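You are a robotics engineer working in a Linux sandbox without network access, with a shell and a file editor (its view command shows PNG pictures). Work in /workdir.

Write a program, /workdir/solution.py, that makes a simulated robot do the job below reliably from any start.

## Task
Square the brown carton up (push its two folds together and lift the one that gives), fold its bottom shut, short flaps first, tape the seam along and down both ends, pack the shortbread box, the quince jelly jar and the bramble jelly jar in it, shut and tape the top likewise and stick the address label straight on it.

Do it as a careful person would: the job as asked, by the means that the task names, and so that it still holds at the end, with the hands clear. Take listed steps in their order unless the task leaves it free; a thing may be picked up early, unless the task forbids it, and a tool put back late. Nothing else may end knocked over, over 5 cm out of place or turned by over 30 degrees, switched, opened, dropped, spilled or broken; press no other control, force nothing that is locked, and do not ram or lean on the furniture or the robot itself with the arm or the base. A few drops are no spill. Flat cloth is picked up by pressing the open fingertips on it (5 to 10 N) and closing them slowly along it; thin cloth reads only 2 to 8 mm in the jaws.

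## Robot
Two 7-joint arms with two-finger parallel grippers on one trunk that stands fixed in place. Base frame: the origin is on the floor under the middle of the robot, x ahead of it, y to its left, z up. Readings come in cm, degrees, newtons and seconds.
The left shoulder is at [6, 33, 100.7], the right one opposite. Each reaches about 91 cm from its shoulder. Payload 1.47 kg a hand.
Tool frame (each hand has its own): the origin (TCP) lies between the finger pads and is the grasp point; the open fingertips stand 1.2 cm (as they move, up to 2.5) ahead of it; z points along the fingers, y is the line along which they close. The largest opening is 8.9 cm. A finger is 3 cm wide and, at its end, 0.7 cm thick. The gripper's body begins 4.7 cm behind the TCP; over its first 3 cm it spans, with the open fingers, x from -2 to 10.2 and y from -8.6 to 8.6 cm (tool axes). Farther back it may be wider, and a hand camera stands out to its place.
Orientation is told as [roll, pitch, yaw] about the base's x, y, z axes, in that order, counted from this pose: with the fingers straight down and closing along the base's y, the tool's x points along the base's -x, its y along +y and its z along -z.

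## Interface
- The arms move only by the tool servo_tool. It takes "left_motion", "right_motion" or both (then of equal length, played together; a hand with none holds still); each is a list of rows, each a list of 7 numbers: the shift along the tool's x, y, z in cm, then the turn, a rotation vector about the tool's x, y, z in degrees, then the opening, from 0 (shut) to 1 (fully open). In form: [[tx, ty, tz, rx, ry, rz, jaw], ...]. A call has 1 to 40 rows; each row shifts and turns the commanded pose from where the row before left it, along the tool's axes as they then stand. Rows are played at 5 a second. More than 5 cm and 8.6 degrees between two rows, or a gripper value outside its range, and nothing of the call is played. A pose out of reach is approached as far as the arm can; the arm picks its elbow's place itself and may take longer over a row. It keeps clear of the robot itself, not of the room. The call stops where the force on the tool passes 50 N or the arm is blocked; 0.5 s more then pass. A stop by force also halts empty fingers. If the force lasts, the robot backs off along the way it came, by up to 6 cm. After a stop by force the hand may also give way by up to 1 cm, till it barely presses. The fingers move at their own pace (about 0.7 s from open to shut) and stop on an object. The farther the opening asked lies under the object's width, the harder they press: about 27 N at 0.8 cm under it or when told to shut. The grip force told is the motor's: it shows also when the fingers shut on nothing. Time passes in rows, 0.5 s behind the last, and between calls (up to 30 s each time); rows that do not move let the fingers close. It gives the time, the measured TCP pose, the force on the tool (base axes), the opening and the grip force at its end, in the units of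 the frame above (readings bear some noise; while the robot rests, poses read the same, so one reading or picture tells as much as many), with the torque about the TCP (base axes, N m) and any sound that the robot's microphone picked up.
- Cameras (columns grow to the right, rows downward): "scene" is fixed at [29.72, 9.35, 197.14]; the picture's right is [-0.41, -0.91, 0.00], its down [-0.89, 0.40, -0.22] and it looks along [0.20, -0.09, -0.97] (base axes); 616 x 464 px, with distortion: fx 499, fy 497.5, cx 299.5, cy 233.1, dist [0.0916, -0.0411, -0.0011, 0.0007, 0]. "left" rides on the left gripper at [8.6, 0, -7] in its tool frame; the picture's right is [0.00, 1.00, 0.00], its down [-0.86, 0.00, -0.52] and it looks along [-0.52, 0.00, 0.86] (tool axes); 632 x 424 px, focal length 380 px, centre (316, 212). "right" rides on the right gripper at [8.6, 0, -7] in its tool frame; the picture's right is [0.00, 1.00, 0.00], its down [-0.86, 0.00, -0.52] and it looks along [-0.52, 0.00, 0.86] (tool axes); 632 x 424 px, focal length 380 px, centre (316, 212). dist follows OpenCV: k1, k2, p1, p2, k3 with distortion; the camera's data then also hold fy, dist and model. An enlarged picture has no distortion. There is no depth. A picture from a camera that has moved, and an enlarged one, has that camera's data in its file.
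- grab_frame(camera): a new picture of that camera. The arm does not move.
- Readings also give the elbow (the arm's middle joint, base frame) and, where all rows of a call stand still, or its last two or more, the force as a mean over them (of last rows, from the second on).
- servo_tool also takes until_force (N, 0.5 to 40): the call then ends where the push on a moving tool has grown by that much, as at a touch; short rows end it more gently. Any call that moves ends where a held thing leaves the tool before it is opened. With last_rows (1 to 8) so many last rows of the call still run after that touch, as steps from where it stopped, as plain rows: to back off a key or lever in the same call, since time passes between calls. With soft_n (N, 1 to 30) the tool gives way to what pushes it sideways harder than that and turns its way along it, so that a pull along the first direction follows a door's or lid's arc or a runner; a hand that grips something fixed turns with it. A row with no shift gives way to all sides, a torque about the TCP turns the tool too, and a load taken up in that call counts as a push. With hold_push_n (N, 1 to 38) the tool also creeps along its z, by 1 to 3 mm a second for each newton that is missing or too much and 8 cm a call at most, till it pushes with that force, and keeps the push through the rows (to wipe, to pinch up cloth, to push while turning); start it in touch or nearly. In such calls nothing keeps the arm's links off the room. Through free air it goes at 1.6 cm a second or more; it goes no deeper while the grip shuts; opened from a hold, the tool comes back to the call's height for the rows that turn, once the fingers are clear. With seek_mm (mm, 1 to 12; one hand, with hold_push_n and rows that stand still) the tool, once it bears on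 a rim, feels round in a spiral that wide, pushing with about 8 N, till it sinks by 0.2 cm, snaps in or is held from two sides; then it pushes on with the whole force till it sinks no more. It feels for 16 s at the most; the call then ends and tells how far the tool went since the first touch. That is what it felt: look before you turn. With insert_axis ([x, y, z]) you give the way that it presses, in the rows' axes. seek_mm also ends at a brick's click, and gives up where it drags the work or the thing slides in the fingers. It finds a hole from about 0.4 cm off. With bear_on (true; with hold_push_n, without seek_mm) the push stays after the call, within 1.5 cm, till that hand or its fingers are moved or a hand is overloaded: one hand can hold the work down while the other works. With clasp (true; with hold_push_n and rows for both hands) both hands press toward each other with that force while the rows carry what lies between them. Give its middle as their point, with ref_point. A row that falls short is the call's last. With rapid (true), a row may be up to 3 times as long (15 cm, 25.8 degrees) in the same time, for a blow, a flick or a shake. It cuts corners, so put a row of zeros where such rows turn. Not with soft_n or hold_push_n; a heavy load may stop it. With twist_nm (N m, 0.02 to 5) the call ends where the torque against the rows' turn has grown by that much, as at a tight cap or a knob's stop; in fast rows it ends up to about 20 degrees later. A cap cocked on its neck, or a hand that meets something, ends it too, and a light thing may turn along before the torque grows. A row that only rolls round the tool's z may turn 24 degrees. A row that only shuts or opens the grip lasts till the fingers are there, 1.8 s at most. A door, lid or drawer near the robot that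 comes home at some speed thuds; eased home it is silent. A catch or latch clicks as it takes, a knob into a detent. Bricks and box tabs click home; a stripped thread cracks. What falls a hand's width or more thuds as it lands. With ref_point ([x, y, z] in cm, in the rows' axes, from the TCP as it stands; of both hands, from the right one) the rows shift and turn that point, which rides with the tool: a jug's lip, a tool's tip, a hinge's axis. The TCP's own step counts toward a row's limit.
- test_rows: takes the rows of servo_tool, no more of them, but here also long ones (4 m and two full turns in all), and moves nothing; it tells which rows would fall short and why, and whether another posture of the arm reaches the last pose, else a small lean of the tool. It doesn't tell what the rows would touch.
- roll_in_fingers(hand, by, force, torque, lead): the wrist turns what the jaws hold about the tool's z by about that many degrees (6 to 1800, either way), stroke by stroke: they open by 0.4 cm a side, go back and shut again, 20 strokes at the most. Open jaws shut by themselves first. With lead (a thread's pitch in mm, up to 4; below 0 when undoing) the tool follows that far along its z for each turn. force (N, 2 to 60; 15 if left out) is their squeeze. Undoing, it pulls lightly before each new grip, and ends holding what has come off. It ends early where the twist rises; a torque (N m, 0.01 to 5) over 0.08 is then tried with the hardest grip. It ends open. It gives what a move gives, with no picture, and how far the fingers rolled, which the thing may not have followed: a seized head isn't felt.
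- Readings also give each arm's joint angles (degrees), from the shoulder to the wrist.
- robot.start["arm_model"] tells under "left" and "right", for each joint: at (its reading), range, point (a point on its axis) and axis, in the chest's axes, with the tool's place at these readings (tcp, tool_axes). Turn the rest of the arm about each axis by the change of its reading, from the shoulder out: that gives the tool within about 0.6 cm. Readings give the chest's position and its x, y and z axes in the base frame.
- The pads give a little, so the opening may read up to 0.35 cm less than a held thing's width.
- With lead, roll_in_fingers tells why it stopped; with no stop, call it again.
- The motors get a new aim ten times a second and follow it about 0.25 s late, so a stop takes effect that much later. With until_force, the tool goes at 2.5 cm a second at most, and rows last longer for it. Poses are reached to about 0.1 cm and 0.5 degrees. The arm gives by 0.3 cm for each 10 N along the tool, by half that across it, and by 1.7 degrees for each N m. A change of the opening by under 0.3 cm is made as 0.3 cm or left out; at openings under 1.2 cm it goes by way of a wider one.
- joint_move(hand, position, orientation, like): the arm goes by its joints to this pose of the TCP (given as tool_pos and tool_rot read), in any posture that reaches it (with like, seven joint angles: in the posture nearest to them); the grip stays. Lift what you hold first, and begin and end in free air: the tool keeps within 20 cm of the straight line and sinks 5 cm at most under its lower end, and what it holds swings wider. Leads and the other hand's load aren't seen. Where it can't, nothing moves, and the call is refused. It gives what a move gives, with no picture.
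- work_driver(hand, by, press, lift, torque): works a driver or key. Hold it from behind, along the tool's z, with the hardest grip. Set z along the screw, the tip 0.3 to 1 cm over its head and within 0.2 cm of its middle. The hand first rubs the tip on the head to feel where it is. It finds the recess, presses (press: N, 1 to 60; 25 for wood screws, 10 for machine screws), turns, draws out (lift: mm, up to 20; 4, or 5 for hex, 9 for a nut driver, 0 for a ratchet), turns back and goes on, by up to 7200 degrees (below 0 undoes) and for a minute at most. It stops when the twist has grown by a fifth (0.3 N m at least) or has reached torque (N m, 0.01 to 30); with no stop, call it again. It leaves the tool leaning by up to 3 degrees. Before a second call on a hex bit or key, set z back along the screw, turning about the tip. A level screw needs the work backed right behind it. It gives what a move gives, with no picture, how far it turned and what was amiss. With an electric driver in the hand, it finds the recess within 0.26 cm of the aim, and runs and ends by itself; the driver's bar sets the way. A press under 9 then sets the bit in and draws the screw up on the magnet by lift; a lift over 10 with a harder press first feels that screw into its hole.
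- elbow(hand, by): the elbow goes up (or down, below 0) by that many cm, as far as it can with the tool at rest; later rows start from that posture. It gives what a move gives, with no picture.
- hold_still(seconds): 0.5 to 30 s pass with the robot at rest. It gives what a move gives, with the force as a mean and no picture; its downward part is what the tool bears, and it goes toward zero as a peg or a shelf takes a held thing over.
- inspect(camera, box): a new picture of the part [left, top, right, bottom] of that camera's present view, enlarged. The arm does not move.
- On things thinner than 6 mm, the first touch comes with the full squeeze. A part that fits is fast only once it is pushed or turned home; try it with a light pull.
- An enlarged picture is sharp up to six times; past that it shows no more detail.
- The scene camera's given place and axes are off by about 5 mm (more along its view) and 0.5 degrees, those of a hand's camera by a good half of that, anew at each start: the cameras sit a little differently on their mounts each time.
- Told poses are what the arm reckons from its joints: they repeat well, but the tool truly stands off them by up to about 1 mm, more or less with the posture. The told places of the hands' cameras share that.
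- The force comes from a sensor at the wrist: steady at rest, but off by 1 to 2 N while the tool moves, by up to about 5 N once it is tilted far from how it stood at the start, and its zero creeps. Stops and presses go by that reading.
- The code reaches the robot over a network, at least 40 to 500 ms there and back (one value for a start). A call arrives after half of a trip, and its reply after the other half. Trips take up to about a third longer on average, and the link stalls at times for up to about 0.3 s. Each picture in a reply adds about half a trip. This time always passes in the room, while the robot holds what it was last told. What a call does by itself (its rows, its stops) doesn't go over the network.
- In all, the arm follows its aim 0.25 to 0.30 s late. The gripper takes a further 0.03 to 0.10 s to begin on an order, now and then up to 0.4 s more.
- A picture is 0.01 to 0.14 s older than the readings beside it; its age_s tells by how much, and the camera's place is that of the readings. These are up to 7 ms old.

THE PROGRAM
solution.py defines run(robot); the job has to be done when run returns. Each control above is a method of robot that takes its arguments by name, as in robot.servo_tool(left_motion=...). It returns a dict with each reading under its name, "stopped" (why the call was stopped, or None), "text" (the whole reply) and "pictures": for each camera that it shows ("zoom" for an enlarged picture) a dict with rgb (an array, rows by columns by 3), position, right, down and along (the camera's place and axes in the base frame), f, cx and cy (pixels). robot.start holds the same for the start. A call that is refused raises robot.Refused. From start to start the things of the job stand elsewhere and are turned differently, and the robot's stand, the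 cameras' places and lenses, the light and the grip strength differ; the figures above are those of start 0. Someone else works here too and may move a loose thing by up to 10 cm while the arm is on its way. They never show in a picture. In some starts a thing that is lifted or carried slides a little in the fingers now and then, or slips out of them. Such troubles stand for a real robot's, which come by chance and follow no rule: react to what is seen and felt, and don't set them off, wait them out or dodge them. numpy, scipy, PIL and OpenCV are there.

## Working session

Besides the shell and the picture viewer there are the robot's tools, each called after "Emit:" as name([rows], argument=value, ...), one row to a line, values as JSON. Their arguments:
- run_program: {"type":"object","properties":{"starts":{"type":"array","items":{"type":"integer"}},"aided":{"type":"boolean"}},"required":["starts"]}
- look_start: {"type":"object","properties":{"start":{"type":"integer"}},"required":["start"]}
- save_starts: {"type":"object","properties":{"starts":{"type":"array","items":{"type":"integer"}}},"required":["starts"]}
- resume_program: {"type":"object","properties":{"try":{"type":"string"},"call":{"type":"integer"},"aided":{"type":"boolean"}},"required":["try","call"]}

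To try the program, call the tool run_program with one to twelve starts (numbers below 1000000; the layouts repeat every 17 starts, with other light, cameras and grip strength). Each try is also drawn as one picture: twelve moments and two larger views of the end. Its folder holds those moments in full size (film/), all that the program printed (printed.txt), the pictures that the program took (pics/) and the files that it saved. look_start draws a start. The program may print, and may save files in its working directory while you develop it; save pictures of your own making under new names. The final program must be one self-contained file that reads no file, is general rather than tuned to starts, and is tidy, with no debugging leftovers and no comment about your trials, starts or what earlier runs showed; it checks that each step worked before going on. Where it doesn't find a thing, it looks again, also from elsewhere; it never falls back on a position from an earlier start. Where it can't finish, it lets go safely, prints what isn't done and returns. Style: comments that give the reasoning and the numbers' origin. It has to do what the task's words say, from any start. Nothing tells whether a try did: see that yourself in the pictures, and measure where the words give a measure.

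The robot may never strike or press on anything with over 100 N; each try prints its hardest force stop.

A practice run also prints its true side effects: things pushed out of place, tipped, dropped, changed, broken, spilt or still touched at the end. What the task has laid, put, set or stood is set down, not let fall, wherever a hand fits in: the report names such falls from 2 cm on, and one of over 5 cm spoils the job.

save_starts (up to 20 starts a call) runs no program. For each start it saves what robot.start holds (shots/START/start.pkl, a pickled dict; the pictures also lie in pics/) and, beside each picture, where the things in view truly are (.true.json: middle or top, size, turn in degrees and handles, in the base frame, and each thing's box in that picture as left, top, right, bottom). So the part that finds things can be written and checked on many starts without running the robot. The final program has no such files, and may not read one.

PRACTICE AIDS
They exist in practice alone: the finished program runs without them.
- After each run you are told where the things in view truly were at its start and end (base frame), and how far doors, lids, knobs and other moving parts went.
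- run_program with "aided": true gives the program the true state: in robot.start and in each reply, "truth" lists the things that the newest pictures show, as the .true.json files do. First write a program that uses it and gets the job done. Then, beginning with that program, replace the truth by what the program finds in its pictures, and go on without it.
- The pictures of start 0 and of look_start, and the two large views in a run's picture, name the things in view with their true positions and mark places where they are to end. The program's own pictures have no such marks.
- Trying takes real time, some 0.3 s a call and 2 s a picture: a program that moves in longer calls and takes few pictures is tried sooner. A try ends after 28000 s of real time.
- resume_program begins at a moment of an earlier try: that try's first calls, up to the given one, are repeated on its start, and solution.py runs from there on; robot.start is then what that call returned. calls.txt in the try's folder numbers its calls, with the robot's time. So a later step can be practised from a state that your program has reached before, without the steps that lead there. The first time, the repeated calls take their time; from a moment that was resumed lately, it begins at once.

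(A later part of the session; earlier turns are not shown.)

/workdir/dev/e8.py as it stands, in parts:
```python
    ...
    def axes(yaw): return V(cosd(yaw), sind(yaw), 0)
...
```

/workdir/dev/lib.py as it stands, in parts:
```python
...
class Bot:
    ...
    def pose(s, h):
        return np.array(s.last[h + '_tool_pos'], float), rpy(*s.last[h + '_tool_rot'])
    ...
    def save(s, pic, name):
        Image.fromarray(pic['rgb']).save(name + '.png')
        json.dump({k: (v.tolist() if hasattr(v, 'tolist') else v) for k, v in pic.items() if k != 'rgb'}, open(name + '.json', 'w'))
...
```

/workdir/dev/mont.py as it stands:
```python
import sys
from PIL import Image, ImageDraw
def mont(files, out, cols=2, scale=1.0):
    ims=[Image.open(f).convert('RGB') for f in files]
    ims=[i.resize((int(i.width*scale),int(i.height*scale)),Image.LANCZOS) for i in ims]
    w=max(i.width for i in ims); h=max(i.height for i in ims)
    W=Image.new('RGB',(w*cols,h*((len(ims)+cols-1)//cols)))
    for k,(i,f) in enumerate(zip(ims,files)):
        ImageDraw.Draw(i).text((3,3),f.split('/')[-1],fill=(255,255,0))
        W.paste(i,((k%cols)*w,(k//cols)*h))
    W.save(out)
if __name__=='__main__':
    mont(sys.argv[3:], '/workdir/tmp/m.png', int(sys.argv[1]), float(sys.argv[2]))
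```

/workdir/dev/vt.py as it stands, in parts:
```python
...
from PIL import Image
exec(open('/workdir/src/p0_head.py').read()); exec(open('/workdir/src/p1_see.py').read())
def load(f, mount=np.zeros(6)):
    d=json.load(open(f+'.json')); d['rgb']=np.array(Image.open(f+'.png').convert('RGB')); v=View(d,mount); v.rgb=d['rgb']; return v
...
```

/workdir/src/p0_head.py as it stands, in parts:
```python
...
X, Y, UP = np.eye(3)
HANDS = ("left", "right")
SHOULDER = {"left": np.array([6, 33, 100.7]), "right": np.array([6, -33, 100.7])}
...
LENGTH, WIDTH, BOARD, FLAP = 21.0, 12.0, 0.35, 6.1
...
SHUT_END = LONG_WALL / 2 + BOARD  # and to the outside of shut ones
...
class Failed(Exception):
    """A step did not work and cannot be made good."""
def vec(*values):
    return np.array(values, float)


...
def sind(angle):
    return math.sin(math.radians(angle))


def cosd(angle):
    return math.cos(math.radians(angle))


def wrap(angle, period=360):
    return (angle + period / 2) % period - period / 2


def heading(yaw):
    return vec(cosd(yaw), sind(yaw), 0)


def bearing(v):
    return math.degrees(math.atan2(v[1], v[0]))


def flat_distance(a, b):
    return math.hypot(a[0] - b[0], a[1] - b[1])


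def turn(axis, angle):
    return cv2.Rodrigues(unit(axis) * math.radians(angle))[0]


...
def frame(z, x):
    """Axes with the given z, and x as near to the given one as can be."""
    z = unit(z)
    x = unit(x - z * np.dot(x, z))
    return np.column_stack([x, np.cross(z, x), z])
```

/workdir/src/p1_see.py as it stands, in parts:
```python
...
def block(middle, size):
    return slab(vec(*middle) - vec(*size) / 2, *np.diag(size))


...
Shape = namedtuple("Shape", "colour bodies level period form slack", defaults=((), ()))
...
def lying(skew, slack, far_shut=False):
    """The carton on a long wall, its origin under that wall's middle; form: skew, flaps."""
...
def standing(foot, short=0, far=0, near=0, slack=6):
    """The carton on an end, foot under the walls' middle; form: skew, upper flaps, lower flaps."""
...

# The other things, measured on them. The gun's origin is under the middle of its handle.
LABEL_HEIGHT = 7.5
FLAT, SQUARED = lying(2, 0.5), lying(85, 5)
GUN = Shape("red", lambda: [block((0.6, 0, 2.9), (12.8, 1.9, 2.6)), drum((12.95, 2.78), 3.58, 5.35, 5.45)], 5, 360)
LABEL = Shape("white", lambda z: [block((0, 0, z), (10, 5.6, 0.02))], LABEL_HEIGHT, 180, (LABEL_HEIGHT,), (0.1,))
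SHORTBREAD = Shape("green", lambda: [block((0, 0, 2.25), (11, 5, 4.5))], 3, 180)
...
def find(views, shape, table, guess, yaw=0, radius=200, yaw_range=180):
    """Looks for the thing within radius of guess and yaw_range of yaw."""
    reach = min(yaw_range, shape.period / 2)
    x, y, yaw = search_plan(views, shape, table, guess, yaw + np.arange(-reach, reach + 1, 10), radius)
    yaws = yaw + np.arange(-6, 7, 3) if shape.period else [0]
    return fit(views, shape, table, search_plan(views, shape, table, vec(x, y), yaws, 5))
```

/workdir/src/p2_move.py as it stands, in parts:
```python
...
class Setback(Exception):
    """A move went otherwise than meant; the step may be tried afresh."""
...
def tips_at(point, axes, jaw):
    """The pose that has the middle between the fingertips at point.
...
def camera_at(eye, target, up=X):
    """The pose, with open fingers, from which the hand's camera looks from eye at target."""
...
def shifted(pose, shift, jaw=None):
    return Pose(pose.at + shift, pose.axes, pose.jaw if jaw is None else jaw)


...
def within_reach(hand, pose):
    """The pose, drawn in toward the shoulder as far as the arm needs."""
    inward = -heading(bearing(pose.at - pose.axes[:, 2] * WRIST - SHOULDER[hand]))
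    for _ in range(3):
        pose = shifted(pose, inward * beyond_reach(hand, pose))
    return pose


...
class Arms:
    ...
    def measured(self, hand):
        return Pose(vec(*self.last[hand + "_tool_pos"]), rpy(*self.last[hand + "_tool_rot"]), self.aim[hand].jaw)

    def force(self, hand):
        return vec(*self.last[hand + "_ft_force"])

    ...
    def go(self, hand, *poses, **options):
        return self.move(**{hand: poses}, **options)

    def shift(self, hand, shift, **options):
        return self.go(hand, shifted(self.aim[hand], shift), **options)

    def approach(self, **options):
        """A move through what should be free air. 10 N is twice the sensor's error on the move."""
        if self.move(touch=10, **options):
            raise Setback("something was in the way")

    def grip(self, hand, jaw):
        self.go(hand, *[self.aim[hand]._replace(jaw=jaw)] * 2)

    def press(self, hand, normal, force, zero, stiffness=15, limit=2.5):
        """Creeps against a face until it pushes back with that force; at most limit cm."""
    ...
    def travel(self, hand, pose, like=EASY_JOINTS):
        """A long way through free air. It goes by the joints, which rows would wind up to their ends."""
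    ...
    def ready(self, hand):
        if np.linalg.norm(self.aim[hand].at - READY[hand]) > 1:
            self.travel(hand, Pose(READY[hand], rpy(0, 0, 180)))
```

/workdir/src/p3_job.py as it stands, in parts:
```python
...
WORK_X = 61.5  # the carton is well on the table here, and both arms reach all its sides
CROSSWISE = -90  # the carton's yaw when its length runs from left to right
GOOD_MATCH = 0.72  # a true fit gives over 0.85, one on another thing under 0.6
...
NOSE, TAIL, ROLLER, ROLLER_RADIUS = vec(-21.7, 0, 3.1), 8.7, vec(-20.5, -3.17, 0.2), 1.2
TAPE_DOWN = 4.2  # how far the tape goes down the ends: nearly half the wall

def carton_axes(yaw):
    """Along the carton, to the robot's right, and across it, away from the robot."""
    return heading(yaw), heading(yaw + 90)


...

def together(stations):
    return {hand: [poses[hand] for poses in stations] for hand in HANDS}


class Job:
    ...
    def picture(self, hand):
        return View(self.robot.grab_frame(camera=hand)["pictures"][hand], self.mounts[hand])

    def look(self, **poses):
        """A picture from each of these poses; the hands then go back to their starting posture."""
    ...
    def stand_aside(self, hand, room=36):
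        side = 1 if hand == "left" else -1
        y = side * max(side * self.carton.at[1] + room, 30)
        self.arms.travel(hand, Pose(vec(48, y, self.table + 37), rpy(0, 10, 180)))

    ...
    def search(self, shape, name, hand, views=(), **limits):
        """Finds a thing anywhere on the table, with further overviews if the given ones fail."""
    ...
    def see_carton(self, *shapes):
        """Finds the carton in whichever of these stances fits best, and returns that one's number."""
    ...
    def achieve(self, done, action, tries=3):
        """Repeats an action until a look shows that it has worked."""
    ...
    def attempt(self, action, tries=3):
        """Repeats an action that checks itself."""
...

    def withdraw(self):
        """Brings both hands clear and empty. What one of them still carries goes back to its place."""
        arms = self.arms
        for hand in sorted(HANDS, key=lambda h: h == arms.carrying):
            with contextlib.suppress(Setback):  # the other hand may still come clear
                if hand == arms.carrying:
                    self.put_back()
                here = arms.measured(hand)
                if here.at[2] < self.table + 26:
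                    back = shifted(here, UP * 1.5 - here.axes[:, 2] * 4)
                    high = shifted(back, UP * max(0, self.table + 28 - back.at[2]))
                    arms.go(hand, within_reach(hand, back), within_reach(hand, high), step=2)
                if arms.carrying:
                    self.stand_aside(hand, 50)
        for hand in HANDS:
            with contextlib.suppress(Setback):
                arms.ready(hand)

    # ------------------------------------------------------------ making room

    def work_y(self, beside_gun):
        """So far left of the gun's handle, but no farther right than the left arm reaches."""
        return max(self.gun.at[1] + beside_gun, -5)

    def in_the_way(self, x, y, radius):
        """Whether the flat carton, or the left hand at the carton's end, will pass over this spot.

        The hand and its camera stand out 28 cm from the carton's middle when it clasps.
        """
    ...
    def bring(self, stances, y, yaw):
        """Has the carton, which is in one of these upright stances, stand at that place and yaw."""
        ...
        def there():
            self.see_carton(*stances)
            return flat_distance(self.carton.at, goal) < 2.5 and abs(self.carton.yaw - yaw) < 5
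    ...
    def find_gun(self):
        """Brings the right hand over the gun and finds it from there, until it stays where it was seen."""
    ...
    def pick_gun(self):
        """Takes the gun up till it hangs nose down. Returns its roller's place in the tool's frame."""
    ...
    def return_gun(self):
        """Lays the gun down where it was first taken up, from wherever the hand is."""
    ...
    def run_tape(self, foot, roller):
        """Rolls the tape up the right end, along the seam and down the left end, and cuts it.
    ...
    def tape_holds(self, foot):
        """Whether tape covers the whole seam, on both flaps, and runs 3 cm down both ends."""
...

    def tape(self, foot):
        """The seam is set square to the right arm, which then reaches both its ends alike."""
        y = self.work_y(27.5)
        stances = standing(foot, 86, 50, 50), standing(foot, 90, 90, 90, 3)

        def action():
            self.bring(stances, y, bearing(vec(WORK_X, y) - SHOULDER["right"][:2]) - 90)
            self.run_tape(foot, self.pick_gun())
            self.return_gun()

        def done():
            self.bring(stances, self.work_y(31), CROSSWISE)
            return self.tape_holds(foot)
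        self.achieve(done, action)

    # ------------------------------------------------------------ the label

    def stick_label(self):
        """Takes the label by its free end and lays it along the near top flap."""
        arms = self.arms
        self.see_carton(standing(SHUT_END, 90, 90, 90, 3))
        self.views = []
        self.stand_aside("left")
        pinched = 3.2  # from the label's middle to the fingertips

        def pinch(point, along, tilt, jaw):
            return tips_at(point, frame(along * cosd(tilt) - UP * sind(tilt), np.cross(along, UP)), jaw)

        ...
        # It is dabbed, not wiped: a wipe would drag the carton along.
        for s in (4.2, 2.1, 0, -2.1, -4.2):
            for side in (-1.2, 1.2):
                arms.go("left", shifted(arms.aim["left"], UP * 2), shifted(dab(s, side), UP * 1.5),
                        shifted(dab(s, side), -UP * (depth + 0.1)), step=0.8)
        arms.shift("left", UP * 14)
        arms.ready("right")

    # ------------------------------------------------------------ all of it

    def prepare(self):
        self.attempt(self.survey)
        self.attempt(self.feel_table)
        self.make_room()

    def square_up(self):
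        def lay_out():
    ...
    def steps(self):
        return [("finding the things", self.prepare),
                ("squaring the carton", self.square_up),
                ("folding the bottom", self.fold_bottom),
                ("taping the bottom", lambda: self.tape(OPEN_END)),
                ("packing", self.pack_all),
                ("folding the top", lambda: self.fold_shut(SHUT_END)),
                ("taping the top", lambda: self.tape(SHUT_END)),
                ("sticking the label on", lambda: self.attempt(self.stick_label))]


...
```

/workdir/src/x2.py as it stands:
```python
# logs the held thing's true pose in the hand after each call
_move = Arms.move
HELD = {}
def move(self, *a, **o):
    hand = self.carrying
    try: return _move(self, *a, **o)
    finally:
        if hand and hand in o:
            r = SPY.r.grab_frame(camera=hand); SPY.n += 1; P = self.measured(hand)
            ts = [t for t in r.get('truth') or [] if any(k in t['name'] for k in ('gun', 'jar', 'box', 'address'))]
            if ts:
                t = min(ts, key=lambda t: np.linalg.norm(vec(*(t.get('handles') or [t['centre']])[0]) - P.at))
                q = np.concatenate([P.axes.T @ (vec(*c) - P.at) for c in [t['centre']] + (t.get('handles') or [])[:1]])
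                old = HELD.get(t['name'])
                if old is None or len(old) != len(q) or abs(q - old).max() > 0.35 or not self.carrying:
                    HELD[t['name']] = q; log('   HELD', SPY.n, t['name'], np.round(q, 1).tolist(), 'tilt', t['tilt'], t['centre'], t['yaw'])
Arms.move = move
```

Emit:
resume_program(try="075_start2", call=188, aided=true)

```text
start 2: the program ran to its end; ended at 440 s after 15 calls; force stops 0; side effects: none; picture: runs/076_start2/film.png
truly, at the start (base frame, cm): brown carton middle [59.8, 9.5, 74.2], turned -94.0 degrees; shortbread box middle [62.1, 31.8, 76.2], turned -88.0 degrees; brown carton inside top [55.9, 9.8, 80.3], turned -94.0 degrees; quince jelly jar middle [70.6, 38.7, 77.0], turned -37.0 degrees; bramble jelly jar middle [71.6, 25.7, 77.0], turned 85.0 degrees; address label middle [65.9, -41.1, 81.5], turned -65.0 degrees; brown carton back bottom flap middle [51.3, -1.9, 75.0], turned to 0.0 degrees (shut 90.0, open 0.0); brown carton back wall middle [58.9, -2.4, 75.0], turned to 178.0 degrees (shut 90.0, open 0.0); brown carton left bottom flap middle [52.9, 14.6, 74.8], turned to 0.0 degrees (shut 90.0, open 0.0); brown carton front bottom flap middle [52.2, 10.1, 74.2], turned to 0.0 degrees (shut 90.0, open 0.0); brown carton back top flap middle [66.5, -3.0, 75.0], turned to 0.0 degrees (shut 90.0, open 0.0); brown carton left wall middle [60.2, 14.0, 74.8], turned to 2.0 degrees (shut 90.0, open 0.0)
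truly, at the end (base frame, cm): brown carton middle [56.3, -1.7, 84.6], turned -58.0 degrees; shortbread box middle [59.9, 44.5, 76.2], turned -88.0 degrees; quince jelly jar middle [70.6, 38.7, 77.0], turned -37.0 degrees; bramble jelly jar middle [71.6, 25.7, 77.0], turned 85.0 degrees; address label middle [65.9, -41.1, 81.5], turned -65.0 degrees; red tape gun middle [63.1, -32.2, 80.5], turned 115.0 degrees; brown carton left bottom flap middle [57.5, 8.0, 89.0], turned to 86.2 degrees (shut 90.0, open 0.0); brown carton left wall middle [55.9, 10.6, 84.6], turned to 90.0 degrees (shut 90.0, open 0.0); brown carton back bottom flap middle [64.8, 3.6, 91.2], turned to 49.1 degrees (shut 90.0, open 0.0); brown carton right bottom flap middle [65.5, -4.9, 89.0], turned to 86.0 degrees (shut 90.0, open 0.0); label stand middle [68.4, -40.0, 77.7], turned -65.0 degrees; brown carton front bottom flap middle [58.2, -0.5, 91.3], turned to 46.9 degrees (shut 90.0, open 0.0); brown carton right wall middle [67.2, -7.5, 84.6], turned to 90.0 degrees (shut 90.0, open 0.0); brown carton left top flap middle [55.9, 10.6, 77.4], turned to 0.0 degrees (shut 90.0, open 0.0); brown carton back wall middle [66.8, 4.8, 84.6], turned to 90.0 degrees (shut 90.0, open 0.0); brown carton right top flap middle [67.1, -7.5, 77.4], turned to -0.0 degrees (shut 90.0, open 0.0)
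truly, parts that move: brown carton back bottom flap turns from 90 (shut) to 0 (open) degrees: 0 at the start, 0 to 52.1 on the way, 49.1 at the end; brown carton back wall turns from 90 (shut) to 0 (open) degrees: 178 at the start, 90 to 178 on the way, 90 at the end; brown carton left bottom flap turns from 90 (shut) to 0 (open) degrees: 0 at the start, 0 to 87.4 on the way, 86.2 at the end; brown carton front bottom flap turns from 90 (shut) to 0 (open) degrees: 0 at the start, 0 to 47.2 on the way, 46.9 at the end; brown carton back top flap turns from 90 (shut) to 0 (open) degrees: 0 at the start, 0 to 1.2 on the way, 1.2 at the end; brown carton left wall turns from 90 (shut) to 0 (open) degrees: 2 at the start, 2 to 90 on the way, 90 at the end; brown carton left top flap turns from 90 (shut) to 0 (open) degrees: 0 at the start, 0 to 0 on the way, 0 at the end; brown carton right wall turns from 90 (shut) to 0 (open) degrees: 88.2 at the start, 88.2 to 90 on the way, 90 at the end
Stopped, since the tape gun is not to be seen. Not done: x, taping the bottom.
```

```bash
cd /workdir; src/lg 076 "HELD|HANDLE|!!|REFUSED|leant|reach|blocked|limit|thud|=====|snap|FIT red|PIC.*run_tape|TRUE" | cut -c1-160 | head -40
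```

```text
   FIT red lv5.0 [] -> [53.82, -37.12] -17.7 [] m0.14
   FIT red lv5.0 [] -> [72.86, -49.0] 102.9 [] m0.25
   FIT red lv5.0 [] -> [58.09, -25.23] -59.3 [] m0.23
   FIT red lv5.0 [] -> [72.33, -50.5] 100.8 [] m0.38
   FIT red lv5.0 [] -> [57.86, -26.46] -57.9 [] m0.19
!!  Failed the tape gun is not to be seen ['<lambda>:1671', 'pick_gun:1279', 'find_gun:1271', 'search:713']
===== end 170
```

```bash
cd /workdir; ls runs/076_start2/film; python dev/mont.py 3 0.8 runs/075_start2/v193_right.png runs/076_start2/v157_right.png runs/076_start2/v159_right.png; sed -n '186,200p' runs/075_start2/calls.txt; ls runs/076_start2/*.png
```

```text
00_325s.png
01_346s.png
02_346s.png
03_365s.png
04_365s.png
05_387s.png
06_387s.png
07_410s.png
08_410s.png
09_433s.png
10_433s.png
11_440s.png
186 401.8 s servo_tool
187 404.2 s servo_tool
188 407.3 s joint_move
189 411.7 s joint_move
190 413.4 s servo_tool
191 413.6 s grab_frame
192 418.8 s joint_move
193 419.0 s grab_frame
194 421.2 s joint_move
195 423.8 s joint_move
196 424.0 s grab_frame
197 426.1 s servo_tool
198 427.0 s servo_tool
199 427.9 s servo_tool
200 429.3 s servo_tool
runs/076_start2/film.png
runs/076_start2/v158_right.png
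runs/076_start2/v160_right.png
runs/076_start2/v163_right.png
runs/076_start2/v166_right.png
runs/076_start2/v169_right.pngTraceback (most recent call last):
  File "/workdir/dev/mont.py", line 13, in <module>
    mont(sys.argv[3:], '/workdir/tmp/m.png', int(sys.argv[1]), float(sys.argv[2]))
    ~~~~^^^^^^^^^^^^^^^^^^^^^^^^^^^^^^^^^^^^^^^^^^^^^^^^^^^^^^^^^^^^^^^^^^^^^^^^^^
  File "/workdir/dev/mont.py", line 4, in mont
    ims=[Image.open(f).convert('RGB') for f in files]
         ~~~~~~~~~~^^^
    fp = builtins.open(filename, "rb")
FileNotFoundError: [Errno 2] No such file or directory: 'runs/076_start2/v157_right.png'
```

View /workdir/runs/076_start2/film.png

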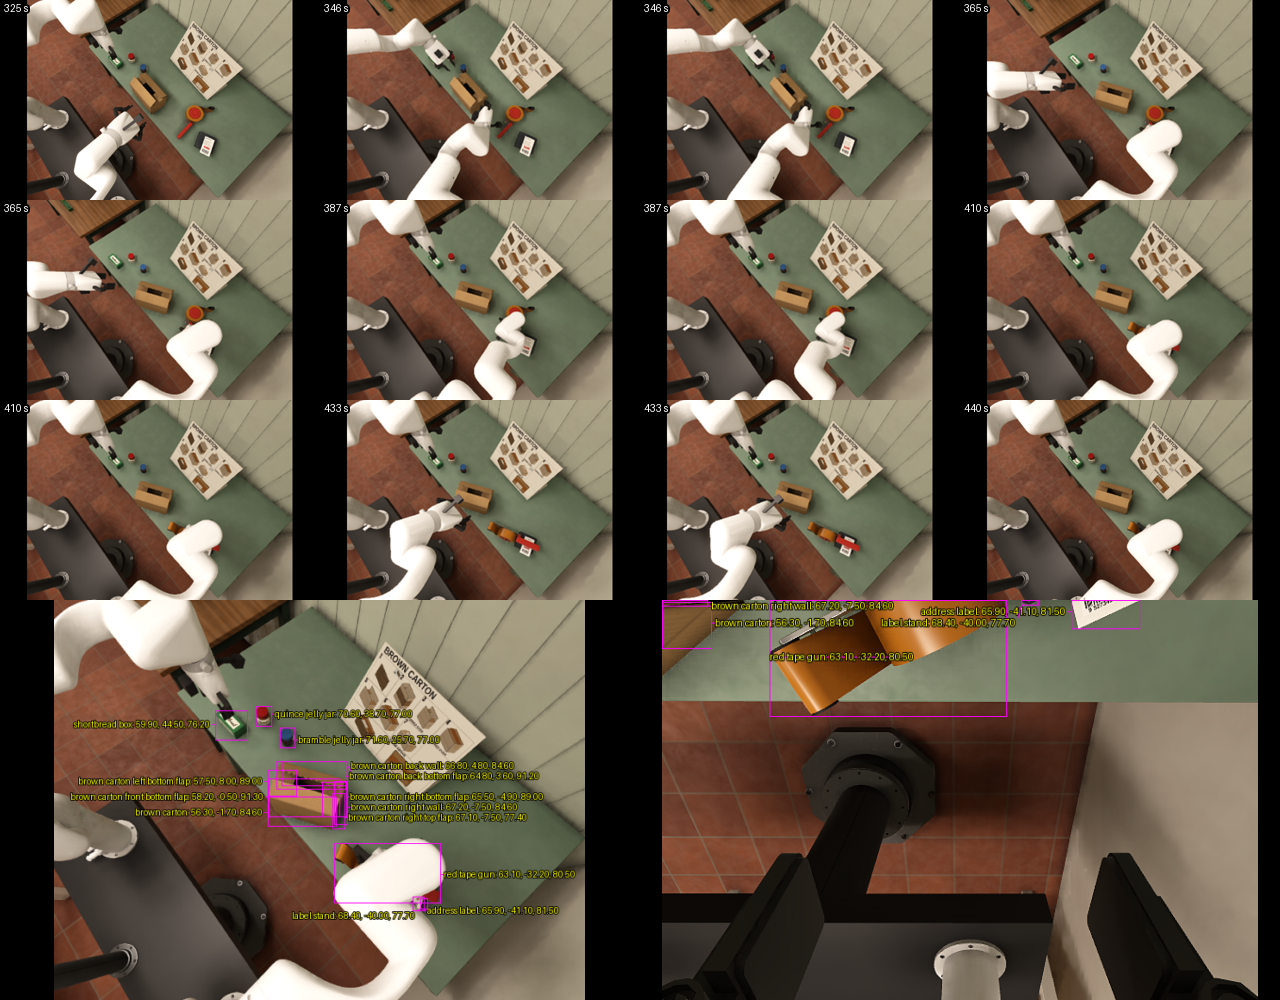

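```bash
cd /workdir; python - <<'E'
p='src/p3_job.py'; s=open(p).read()
a=s.index('    def stick_label'); b=s.index('    # ------------------------------------------------------------ all of it')
s=s[:a]+'''    def take_label(self):
        """Pinches the label's free end, on the near side of its stand, and lifts it off."""
        arms, at = self.arms, self.label.at
        views = self.look(right=camera_at(vec(min(at[0] - 8, 58), at[1], self.table + 34), at + UP * 4))
        self.label = self.search(LABEL, "label", "right", views)
        outward = bearing(self.label.at - SHOULDER["right"])
        yaw = outward + wrap(self.label.yaw - outward, 180)
        middle = self.label.at + UP * (self.label.form[0] + 0.2)

        def at_stand(back, up, jaw=0.25):
            return pinch(middle - heading(yaw) * back + UP * up, yaw, 20, jaw)

        def put_back():
            arms.go("right", at_stand(0, 18), at_stand(0, 6), swing=6)
            arms.go("right", at_stand(0, 0.3), step=0.7, touch=5)
            self.let_go_label(at_stand(3, 0.4), at_stand(8, 6))
        arms.travel("right", at_stand(6, 15), (outward - 10, 30, 0, 110, 0, -20, 90))
        arms.go("right", at_stand(6, 3), at_stand(6, 3))
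        arms.approach(right=[at_stand(2.5, 0.4), at_stand(0, 0)], step=1)
        arms.grip("right", 0)
        arms.carrying, self.put_back = "right", put_back
        arms.go("right", at_stand(0, 6), at_stand(0, 18), step=1.5)

    def let_go_label(self, *way_out):
        """The jaws open only a little, or the lower finger would lift the label off again."""
        self.arms.carrying = None
        self.arms.grip("right", 0.15)
        self.arms.go("right", *[pose._replace(jaw=0.15) for pose in way_out], step=0.7)

    def label_place(self):
        """The middle of the near top flap, and the yaw along it toward the left."""
        return self.carton.at + UP * 2 * SHUT_END - carton_axes(self.carton.yaw)[1] * WIDTH / 4, self.carton.yaw + 180

    def label_view(self):
        """The left hand's pose for a look from over the label's place, out of the right hand's way."""
        middle, yaw = self.label_place()
        return camera_at(middle + heading(yaw) * 6 + UP * 31, middle + X * 2, -heading(yaw))

    def lay_label(self):
        """Lays the label on the near top flap, after a look at how it hangs in the fingers."""
        arms = self.arms
        middle, yaw = self.label_place()
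        arms.go("right", pinch(vec(56, (middle[1] + self.label.at[1]) / 2, self.table + 26), 50, 25))
        arms.travel("left", self.label_view())
        for _ in range(3):
            hover, hover_yaw = middle + UP * 8, yaw
            arms.go("right", pinch(hover + UP * 3, yaw, 25), pinch(hover, yaw, 25), swing=6)
            view = self.picture("left")
            carton = find([view], SEALED, self.table, self.carton.at, self.carton.yaw, 14, 40)
            if carton.match < GOOD_MATCH:
                raise Setback("the carton is no longer where it was")
            self.carton = carton
            middle, yaw = self.label_place()
            if flat_distance(middle, hover) < 2:
                break
        held = find([view], label_at(hover[2] - self.table - PINCHED * sind(35), 35, 0.5), self.table, hover, hover_yaw, 6, 30)
        if held.match < GOOD_MATCH:
            arms.carrying = None
            raise Setback("the label is not in the fingers")
        skew = wrap(held.yaw - hover_yaw)
        middle = middle - heading(yaw + 90) * ((held.at - hover) @ heading(hover_yaw + 90) - PINCHED * sind(skew))

        def on_top(ahead, up, tilt):
            return pinch(middle + heading(yaw) * ahead + UP * up, yaw - skew, tilt)
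        way_out = on_top(-3, 2.6, 35), on_top(-8, 5, 35), on_top(-12, 11, 35)
        self.put_back = lambda: self.let_go_label(*way_out)
        # The hanging end touches first and sticks; the hand then sinks on an arc round it.
        arms.go("right", on_top(1.3, 7, 25), on_top(1.3, 5.4, 25), step=1)
        arms.go("right", on_top(1.2, 4.4, 25), on_top(0.7, 3.1, 25), on_top(0.2, 1.6, 35), step=0.5)
        self.dab(middle, yaw, [(4, 0)])
        self.let_go_label(*way_out)
        arms.go("right", on_top(-18, 16, 35))
        self.dab(middle, yaw, [(s, side) for s in (4.2, 2.1, 0, -2.1, -4.2) for side in (-1.2, 1.2)])
        arms.shift("left", UP * 14)

    def dab(self, middle, yaw, spots):
        """Presses the left fingertips on these spots of the label; a wipe would drag the carton along."""
        arms, along, across = self.arms, heading(yaw), heading(yaw - 90)
        for s, side in spots:
            down = tips_at(middle + along * s + across * side, frame(-UP * cosd(25) - along * sind(25), across), 0)
            if arms.aim["left"].at[2] > down.at[2] + 10:
                arms.go("left", shifted(down, along * 4 + UP * 14), shifted(down, UP * 6))
            arms.go("left", shifted(arms.aim["left"], UP * 2), shifted(down, UP * 1.5), step=1.5)
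            zero = arms.force("left")
            arms.go("left", down, step=0.7)
            arms.press("left", UP, 8, zero)

    def label_sticks(self):
        """Whether the label is on the carton. Once there it cannot be taken off, so it has to be straight."""
        self.see_carton(SEALED)
        view, = self.look(left=self.label_view())
        middle, yaw = self.label_place()
        found = find([view] + self.views, label_at(2 * SHUT_END), self.table, middle, yaw, 12)
        if found.match > GOOD_MATCH and abs(wrap(found.yaw - yaw, 180)) > 6:
            raise Failed("the label sticks askew")
        return found.match > GOOD_MATCH

    def stick_label(self):
        def action():
            self.bring([SEALED], self.work_y(31), CROSSWISE)
            self.take_label()
            self.lay_label()
        self.achieve(self.label_sticks, action)

'''+s[b:]
s=s.replace('''lambda: self.attempt(self.stick_label))]''','''self.stick_label)]''')
s=s.replace('''def together(stations):''','''def pinch(middle, yaw, tilt, jaw=0):
    """The right hand, tilted down, with its fingertips at the near end of a label that lies there."""
    along = heading(yaw)
    return tips_at(middle - along * PINCHED, frame(along * cosd(tilt) - UP * sind(tilt), np.cross(along, UP)), jaw)


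def together(stations):''')
s=s.replace('''TAPE_DOWN = 4.2''','''PINCHED = 3.2  # from the label's middle to the fingertips
TAPE_DOWN = 4.2''')
open(p,'w').write(s)
p='src/p1_see.py'; s=open(p).read()
s=s.replace('''# The other things, measured on them. The gun's origin is under the middle of its handle.
LABEL_HEIGHT = 7.5
FLAT, SQUARED = lying(2, 0.5), lying(85, 5)
''','''def label_at(height, droop=0, slack=0.1):
    """The label with its middle at that height and its +x end hanging down; form: height, droop."""
    def bodies(height, droop):
        return [block((0, 0, 0), (10, 5.6, 0.02)) @ turn(Y, droop).T + UP * height]
    return Shape("white", bodies, height, 360 if droop else 180, (height, droop), (slack, 10 * slack))


# The other things, measured on them. The gun's origin is under the middle of its handle.
FLAT, SQUARED, SEALED = lying(2, 0.5), lying(85, 5), standing(SHUT_END, 90, 90, 90, 3)
''')
s=s.replace('''LABEL = Shape("white", lambda z: [block((0, 0, z), (10, 5.6, 0.02))], LABEL_HEIGHT, 180, (LABEL_HEIGHT,), (0.1,))''','''LABEL = label_at(7.5)  # on its stand''')
open(p,'w').write(s)
E
src/mk from=066:5:7
```

```text
066_start5 call 617
```

Emit:
resume_program(try="066_start5", call=617, aided=true)

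```text
start 5: the program ran to its end; ended at 1449 s after 92 calls; force stops 0; side effects: none; picture: runs/077_start5/film.png
truly, at the start (base frame, cm): brown carton middle [65.4, -17.5, 74.2], turned -130.0 degrees; shortbread box middle [69.1, 5.6, 76.2], turned -119.0 degrees; brown carton inside top [62.4, -14.9, 80.3], turned -130.0 degrees; quince jelly jar middle [58.1, 1.5, 77.0], turned -50.0 degrees; bramble jelly jar middle [57.8, 17.1, 77.0], turned -154.0 degrees; address label middle [65.4, -68.9, 81.5], turned -94.0 degrees; brown carton left bottom flap middle [62.8, -9.4, 74.8], turned to 0.0 degrees (shut 90.0, open 0.0); brown carton front bottom flap middle [59.5, -12.6, 74.2], turned to 0.0 degrees (shut 90.0, open 0.0); brown carton right bottom flap middle [49.2, -25.4, 74.4], turned to -0.0 degrees (shut 90.0, open 0.0); brown carton back bottom flap middle [51.8, -21.7, 75.0], turned to 0.0 degrees (shut 90.0, open 0.0); brown carton right wall middle [54.7, -30.1, 74.4], turned to 2.0 degrees (shut 90.0, open 0.0); brown carton back wall middle [57.7, -26.6, 75.0], turned to 178.0 degrees (shut 90.0, open 0.0); brown carton left wall middle [68.3, -14.0, 74.8], turned to 2.0 degrees (shut 90.0, open 0.0); brown carton right top flap middle [60.3, -34.8, 74.4], turned to -0.0 degrees (shut 90.0, open 0.0); brown carton back top flap middle [63.5, -31.6, 75.0], turned to 0.0 degrees (shut 90.0, open 0.0); brown carton left top flap middle [73.8, -18.7, 74.8], turned to 0.0 degrees (shut 90.0, open 0.0)
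truly, at the end (base frame, cm): brown carton middle [67.9, -5.1, 78.7], turned -90.0 degrees; address label middle [58.7, -5.3, 83.5], turned 0.0 degrees; brown carton right top flap middle [61.7, -12.7, 82.9], turned to 89.7 degrees (shut 90.0, open 0.0); brown carton right wall middle [61.7, -15.8, 78.7], turned to 89.6 degrees (shut 90.0, open 0.0); brown carton back top flap middle [58.6, -5.1, 83.3], turned to 90.0 degrees (shut 90.0, open 0.0); brown carton front top flap middle [64.9, -5.1, 83.3], turned to 90.0 degrees (shut 90.0, open 0.0); brown carton left top flap middle [61.8, 2.5, 82.9], turned to 89.6 degrees (shut 90.0, open 0.0); brown carton back wall middle [55.6, -5.1, 78.7], turned to 90.4 degrees (shut 90.0, open 0.0); brown carton left wall middle [61.8, 5.6, 78.7], turned to 89.6 degrees (shut 90.0, open 0.0); red tape gun middle [71.7, -53.6, 76.9], turned 4.0 degrees
truly, parts that move: brown carton left bottom flap turns from 90 (shut) to 0 (open) degrees: 0 at the start, 0 to 113.6 on the way, 89.6 at the end; brown carton front bottom flap turns from 90 (shut) to 0 (open) degrees: 0 at the start, -0.1 to 90.5 on the way, 90 at the end; brown carton right bottom flap turns from 90 (shut) to 0 (open) degrees: -0 at the start, -0 to 114 on the way, 89.6 at the end; brown carton back bottom flap turns from 90 (shut) to 0 (open) degrees: 0 at the start, -0.6 to 91 on the way, 90 at the end; brown carton right wall turns from 90 (shut) to 0 (open) degrees: 2 at the start, 2 to 135 on the way, 89.6 at the end; brown carton back wall turns from 90 (shut) to 0 (open) degrees: 178 at the start, 45 to 178 on the way, 90.4 at the end; brown carton left wall turns from 90 (shut) to 0 (open) degrees: 2 at the start, 2 to 135 on the way, 89.6 at the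 end; brown carton right top flap turns from 90 (shut) to 0 (open) degrees: -0 at the start, -1 to 114.6 on the way, 89.7 at the end
The carton is packed, taped and labelled.
```

```bash
cd /workdir; src/lg 077 "HELD|!!|REFUSED|leant|reach|blocked|limit|thud|=====|FIT|PIC|TRUE|left the|rip|snap" | cut -c1-160 | head -50
```

```text
===== 7 sticking the label on call 617
621 PIC v621_left see_carton:738
624 PIC v624_right see_carton:738
   FIT card lv4.9 [90, 90, 90] -> [61.58, -4.92] -90.5 [90.0, 89.0, 90.0, 88.0, 90.0, 90.0, 90.0, 90.0, 90.0] m1.00
   TRUE [67.8, -5.0, 78.7] -91.0 90 bbf=90 btf=90 bw=90 fbf=90 ftf=90 lbf=90 ltf=90 lw=90 rtf=90 rw=90
627 PIC v627_left label_sticks:1563
   FIT white lv9.8 [10.0, 0.0] -> [53.0, 5.5] 143.5 [9.8, 0.0] m0.00
   FIT card lv4.9 [90, 90, 90] -> [61.58, -4.92] -90.5 [90.0, 89.0, 90.0, 88.0, 90.0, 90.0, 90.0, 90.0, 90.0] m1.00
   TRUE [67.8, -5.0, 78.7] -91.0 90 bbf=90 btf=90 bw=90 fbf=90 ftf=90 lbf=90 ltf=90 lw=90 rtf=90 rw=90
630 PIC v630_right take_label:1476
   FIT white lv7.5 [8.0, 0.0] -> [65.32, -68.84] -4.4 [7.6, -0.5] m1.00
641 PIC v641_left lay_label:1520
   FIT card lv4.9 [90, 90, 90] -> [61.75, -5.0] -90.2 [90.0, 90.0, 90.0, 90.0, 90.0, 90.0, 90.0, 90.0, 90.0] m0.92
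   FIT white lv16.0 [16.0, 35.0] -> [58.73, -5.24] 89.7 [16.6, 35.3] m1.00
701 PIC v701_left see_carton:738
705 PIC v705_right see_carton:738
   FIT card lv4.9 [90, 90, 90] -> [61.65, -5.04] -90.3 [90.0, 89.0, 90.0, 88.0, 90.0, 90.0, 90.0, 90.0, 90.0] m0.96
   TRUE [67.9, -5.1, 78.7] -90.0 90 bbf=90 btf=90 bw=90 fbf=90 ftf=90 lbf=90 ltf=90 lw=90 rtf=90 rw=90
708 PIC v708_left label_sticks:1563
   FIT white lv9.8 [10.0, 0.0] -> [58.68, -5.19] 90.1 [9.7, 0.6] m1.00
===== end 709
```

```bash
cd /workdir; python dev/mont.py 3 0.8 runs/077_start5/v630_right.png runs/077_start5/v641_left.png runs/077_start5/v708_left.png
```

```text
(no output)
```

View /workdir/tmp/m.png

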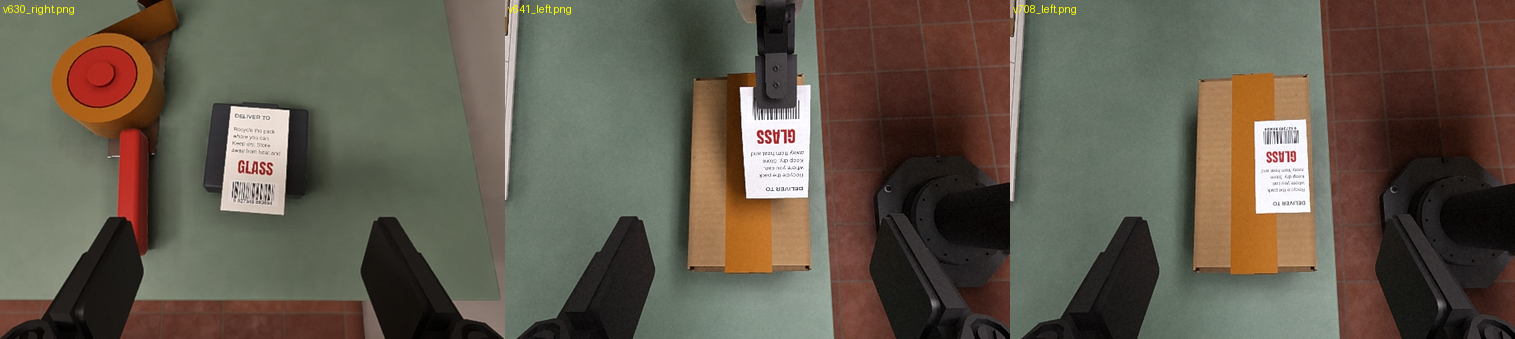

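```bash
cd /workdir; ls dev tmp | head -80; python - <<'E'
from PIL import Image
im=Image.open('/workdir/runs/073_start2/v194_right.png').crop((0,80,270,350)).resize((810,810),Image.LANCZOS); im.save('/workdir/tmp/m.png')
E
ls start0/pics
```

```text
dev:
col.py
crop.py
e1.py
e10.py
e11.py
e12.py
e13.py
e14.py
e15.py
e16.py
e17.py
e18.py
e19.py
e2.py
e20.py
e21.py
e22.py
e23.py
e24.py
e25.py
e26.py
e27.py
e28.py
e29.py
e3.py
e30.py
e31.py
e32.py
e33.py
e34.py
e35.py
e36.py
e37.py
e38.py
e39.py
e4.py
e40.py
e5.py
e6.py
e7.py
e8.py
e9.py
gunx.py
k1.py
k2.py
k3.py
k4.py
k5.py
k6.py
k7.py
kin.py
lay.py
lay2.py
lib.py
lib0.py
mk
mont.py
pr
steps.py
v1.py
v2.py
v3.py
v4.py
v5.py
v6.py
vt.py

tmp:
card.png
m.png
m0.png
m1.png
m2.png
t1.py
000_left.json
000_left.png
000_right.json
000_right.png
000_scene.json
000_scene.png
```

View /workdir/tmp/m.png

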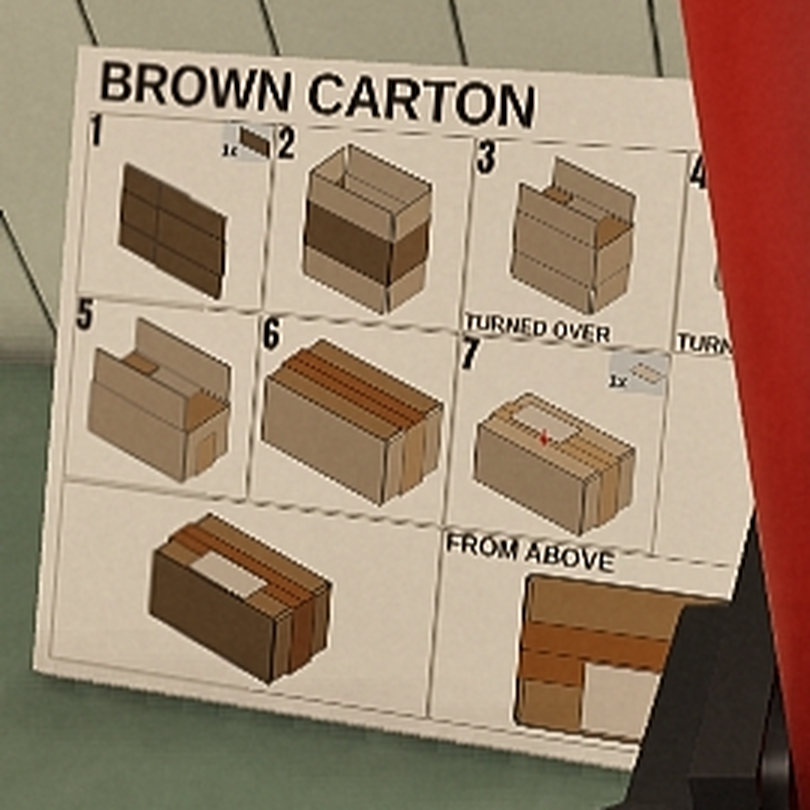

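```bash
cd /workdir; python - <<'E'
from PIL import Image
import json
im=Image.open('/workdir/runs/077_start5/film.png'); print(im.size); im.crop((0,600,im.size[0],im.size[1])).save('/workdir/tmp/m.png')
t=json.load(open('/workdir/runs/077_start5/v708_left.json'))['truth']
for x in t:
    if 'label' in x['name'] or x['name'] in ('brown carton',) or 'tape' in x['name'] or 'inside' in x['name']: print(x)
print([x['name'] for x in t])
E
```

```text
(1280, 1000)
{'name': 'brown carton', 'centre': [67.9, -5.1, 78.7], 'size': [21.0, 9.1, 0.4], 'yaw': -90.0, 'tilt': 90, 'foot_top_z': [74.2, 83.3]}
{'name': 'brown carton inside', 'top': [61.7, -5.1, 74.8], 'size': [19.8, 10.8], 'yaw': -90.0}
{'name': 'address label', 'centre': [58.7, -5.3, 83.5], 'size': [5.6, 10.0, 0.0], 'yaw': 0.0, 'tilt': 0, 'foot_top_z': [83.5, 83.5]}
['brown carton', 'shortbread box', 'brown carton inside', 'quince jelly jar', 'bramble jelly jar', 'address label', 'brown carton left top flap', 'brown carton back top flap', 'brown carton front top flap', 'brown carton left wall', 'brown carton right top flap', 'brown carton back wall', 'brown carton left bottom flap', 'brown carton back bottom flap', 'brown carton front bottom flap', 'brown carton right wall']
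```

View /workdir/tmp/m.png

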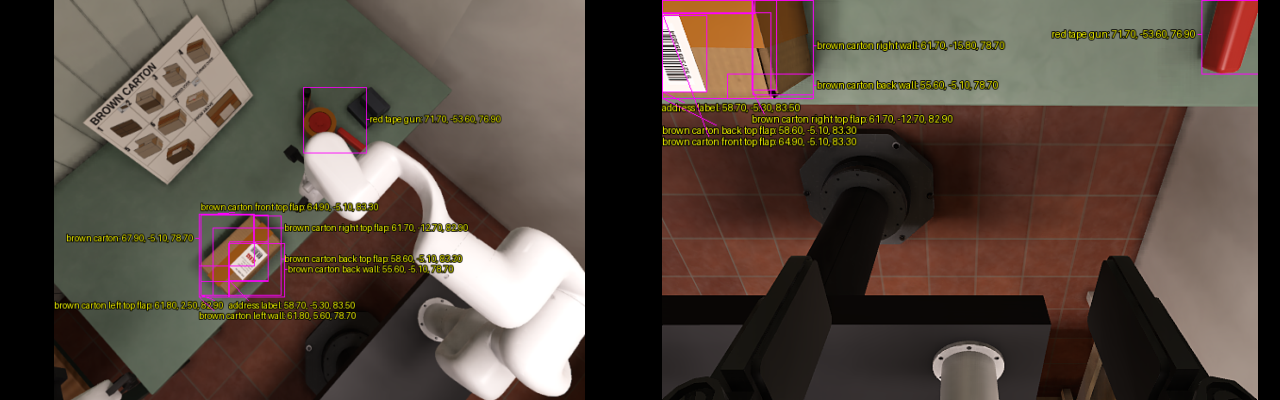

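```bash
cd /workdir; python - <<'E'
p='src/p3_job.py'; s=open(p).read()
a=s.index('    def withdraw'); b=s.index('    # ------------------------------------------------------------ making room')
s=s[:a]+'''    def withdraw(self):
        """Brings both hands clear and empty. What one of them still carries goes back to its place."""
        arms = self.arms
        for hand in sorted(HANDS, key=lambda h: h == arms.carrying):
            for let_go in (self.put_back, self.put_back, self.put_down):
                if hand == arms.carrying:
                    with contextlib.suppress(Setback):
                        let_go()
            with contextlib.suppress(Setback):  # the other hand may still come clear
                here = arms.measured(hand)
                if here.at[2] < self.table + 26:
                    back = shifted(here, UP * 1.5 - here.axes[:, 2] * 4)
                    high = shifted(back, UP * max(0, self.table + 28 - back.at[2]))
                    arms.go(hand, within_reach(hand, back), within_reach(hand, high), step=2)
                if arms.carrying:
                    self.stand_aside(hand, 50)
        for hand in HANDS:
            with contextlib.suppress(Setback):
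                arms.ready(hand)

    def put_down(self):
        """The last resort: lowers what is carried until it rests on whatever is below, and lets go."""
        arms, hand = self.arms, self.arms.carrying
        arms.shift(hand, UP * (self.table + 2.5 - arms.aim[hand].at[2]), step=0.5, touch=3)
        arms.carrying = None
        arms.grip(hand, 1)

'''+s[b:]
a=s.index('    def tape(self, foot)'); b=s.index('    # ------------------------------------------------------------ the label')
s=s[:a]+'''    def gun_is_home(self):
        if not self.gun_home:
            return True
        self.find_gun()
        self.arms.ready("right")
        return flat_distance(self.gun.at, self.gun_home.at) < 3 and abs(wrap(self.gun.yaw - self.gun_home.yaw)) < 12

    def tape(self, foot):
        """The seam is set square to the right arm, which then reaches both its ends alike."""
        y = self.work_y(27.5)
        stances = standing(foot, 86, 50, 50), standing(foot, 90, 90, 90, 3)

        def get_ready():
            self.bring(stances, y, bearing(vec(WORK_X, y) - SHOULDER["right"][:2]) - 90)
            return self.pick_gun()

        def action():
            self.run_tape(foot, self.attempt(get_ready, tries=6))
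            self.return_gun()

        def done():
            self.achieve(self.gun_is_home, lambda: (self.pick_gun(), self.return_gun()))
            self.bring(stances, self.work_y(31), CROSSWISE)
            return self.tape_holds(foot)
        self.achieve(done, action)

'''+s[b:]
open(p,'w').write(s)
E
src/mk from=068:3:3 x2.py
```

```text
068_start3 call 152
```

Emit:
resume_program(try="068_start3", call=152, aided=true)

```text
start 3: the program ran to its end; ended at 1263 s after 520 calls; force stops 0; side effects: parcel label is still touched; picture: runs/078_start3/film.png
truly, at the start (base frame, cm): brown carton middle [65.5, 6.9, 74.2], turned -107.0 degrees; shortbread box middle [72.4, 39.2, 76.2], turned 94.0 degrees; brown carton inside top [61.7, 8.0, 80.3], turned -107.0 degrees; quince jelly jar middle [64.6, 28.5, 77.0], turned -107.0 degrees; bramble jelly jar middle [76.4, 27.5, 77.0], turned -69.0 degrees; address label middle [65.5, -38.3, 81.5], turned -100.0 degrees; brown carton right bottom flap middle [53.7, -6.7, 74.4], turned to -0.0 degrees (shut 90.0, open 0.0); brown carton back bottom flap middle [54.6, -2.3, 75.0], turned to 0.0 degrees (shut 90.0, open 0.0); brown carton right wall middle [60.6, -8.9, 74.4], turned to 2.0 degrees (shut 90.0, open 0.0); brown carton back wall middle [61.9, -4.6, 75.0], turned to 178.0 degrees (shut 90.0, open 0.0); brown carton back top flap middle [69.2, -6.8, 75.0], turned to 0.0 degrees (shut 90.0, open 0.0); brown carton front bottom flap middle [58.2, 9.1, 74.2], turned to 0.0 degrees (shut 90.0, open 0.0); red tape gun middle [71.9, -23.8, 76.9], turned 5.0 degrees; label stand middle [68.1, -38.8, 77.7], turned -100.0 degrees; brown carton left bottom flap middle [59.9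, 13.3, 74.8], turned to 0.0 degrees (shut 90.0, open 0.0)
truly, at the end (base frame, cm): brown carton middle [67.9, 4.5, 78.7], turned -90.0 degrees; address label middle [58.5, 0.2, 99.2], turned -1.0 degrees; brown carton right top flap middle [61.6, -3.1, 82.9], turned to 89.9 degrees (shut 90.0, open 0.0); brown carton back top flap middle [58.6, 4.5, 83.3], turned to 90.3 degrees (shut 90.0, open 0.0); brown carton front top flap middle [64.8, 4.5, 83.3], turned to 90.3 degrees (shut 90.0, open 0.0); brown carton right wall middle [61.6, -6.2, 78.7], turned to 89.8 degrees (shut 90.0, open 0.0); brown carton back wall middle [55.5, 4.6, 78.7], turned to 90.2 degrees (shut 90.0, open 0.0); brown carton left top flap middle [61.7, 12.1, 82.9], turned to 89.9 degrees (shut 90.0, open 0.0); brown carton left wall middle [61.8, 15.2, 78.7], turned to 89.8 degrees (shut 90.0, open 0.0); red tape gun middle [71.4, -22.8, 76.9], turned 5.0 degrees; label stand middle [68.1, -38.8, 77.7], turned -100.0 degrees
truly, parts that move: brown carton right bottom flap turns from 90 (shut) to 0 (open) degrees: -0 at the start, -0 to 113.7 on the way, 89.6 at the end; brown carton back bottom flap turns from 90 (shut) to 0 (open) degrees: 0 at the start, 0 to 91.5 on the way, 90 at the end; brown carton right wall turns from 90 (shut) to 0 (open) degrees: 2 at the start, 2 to 135 on the way, 89.8 at the end; brown carton back wall turns from 90 (shut) to 0 (open) degrees: 178 at the start, 45 to 178 on the way, 90.2 at the end; brown carton back top flap turns from 90 (shut) to 0 (open) degrees: 0 at the start, -4.7 to 90.4 on the way, 90.3 at the end; brown carton front bottom flap turns from 90 (shut) to 0 (open) degrees: 0 at the start, 0 to 90.5 on the way, 90 at the end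; brown carton left bottom flap turns from 90 (shut) to 0 (open) degrees: 0 at the start, 0 to 114.2 on the way, 89.6 at the end; brown carton left wall turns from 90 (shut) to 0 (open) degrees: 2 at the start, 2 to 135 on the way, 89.8 at the end
Stopped, since the right arm finds no way: it found no way there; nothing moved. Not done: sticking the label on.
```

```bash
cd /workdir; src/lg 078 "HELD|HANDLE|!!|REFUSED|leant|reach|blocked|limit|thud|=====|snap|PIC.*run_tape" | cut -c1-160 | head -50
```

```text
===== 3 taping the bottom call 152
   HANDLE [134.7, 8.7] [-6.4, 1.8, 0.3, 2.9, 0.1, 0.3]
   HELD 188 red tape gun [-6.6, 1.7, 0.2, 2.8, -0.1, 0.2] tilt 90 [66.5, -24.4, 99.7] -161.0
   HANDLE [135.65, 8.7] [-6.6, 1.6, 0.2, 2.8, -0.1, 0.2]
199 PIC v199_left run_tape:1390
268 [472] run_tape:1437 R 50.1,19.0,103.9 F -1,1,-4 w2.2 heard: snap
===== 4 packing call 315
!!  Setback the fingers missed the shortbread box ['achieve:784', '<lambda>:1635', 'pack:987', 'pick:945']
   HELD 380 shortbread box [0.0, 0.3, 3.0] tilt 13 [61.1, 2.3, 94.6] -180.0
   HELD 408 quince jelly jar [-0.4, -0.0, 3.6] tilt 0 [62.7, 5.3, 95.2] -110.0
   HELD 436 bramble jelly jar [-0.6, 0.1, 3.7] tilt 0 [59.8, 5.6, 95.2] 116.0
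===== 5 folding the top call 446
===== 6 taping the top call 494
   HANDLE [132.45, 8.7] [-6.5, 1.8, 0.4, 2.8, 0.0, 0.4]
   HANDLE [133.55, 8.7] [-6.6, 1.7, 0.3, 2.8, -0.0, 0.3]
538 PIC v538_left run_tape:1390
596 [1114] run_tape:1437 R 47.4,23.6,94.2 F -0,-0,-5 w2.2 heard: snap, rip, snap, rip, snap, rip, snap, rip
601 [1125] run_tape:1442 R 57.2,7.6,114.8 F -1,-0,-5 w2.2 heard: snap
===== 7 sticking the label on call 643
   HELD 656 address label [-0.2, 0.8, 5.5] tilt 31 [65.0, -38.1, 98.1] -100.0
!!  Setback the label is not in the fingers ['achieve:784', 'action:1594', 'lay_label:1551']
665 REFUSED joint_move ['withdraw:821', 'wd:1712'] it found no way there; nothing moved
666 REFUSED joint_move ['see_carton:738', 'see:1701'] it found no way there; nothing moved
!!  Setback the right arm finds no way: it found no way there; nothing moved ['see_carton:738', 'look:701', 'ready:592', 'travel:583']
667 REFUSED joint_move ['withdraw:821', 'wd:1712'] it found no way there; nothing moved
668 REFUSED joint_move ['see_carton:738', 'see:1701'] it found no way there; nothing moved
!!  Setback the right arm finds no way: it found no way there; nothing moved ['see_carton:738', 'look:701', 'ready:592', 'travel:583']
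669 REFUSED joint_move ['withdraw:821', 'wd:1712'] it found no way there; nothing moved
670 REFUSED joint_move ['see_carton:738', 'see:1701'] it found no way there; nothing moved
!!  Setback the right arm finds no way: it found no way there; nothing moved ['see_carton:738', 'look:701', 'ready:592', 'travel:583']
671 REFUSED joint_move ['withdraw:821', 'wd:1712'] it found no way there; nothing moved
!!  Failed the right arm finds no way: it found no way there; nothing moved ['g:1733', 'stick_label:1595', 'achieve:781', 'attempt:801']
672 REFUSED joint_move ['withdraw:821', 'wd:1712'] it found no way there; nothing moved
===== end 672
```

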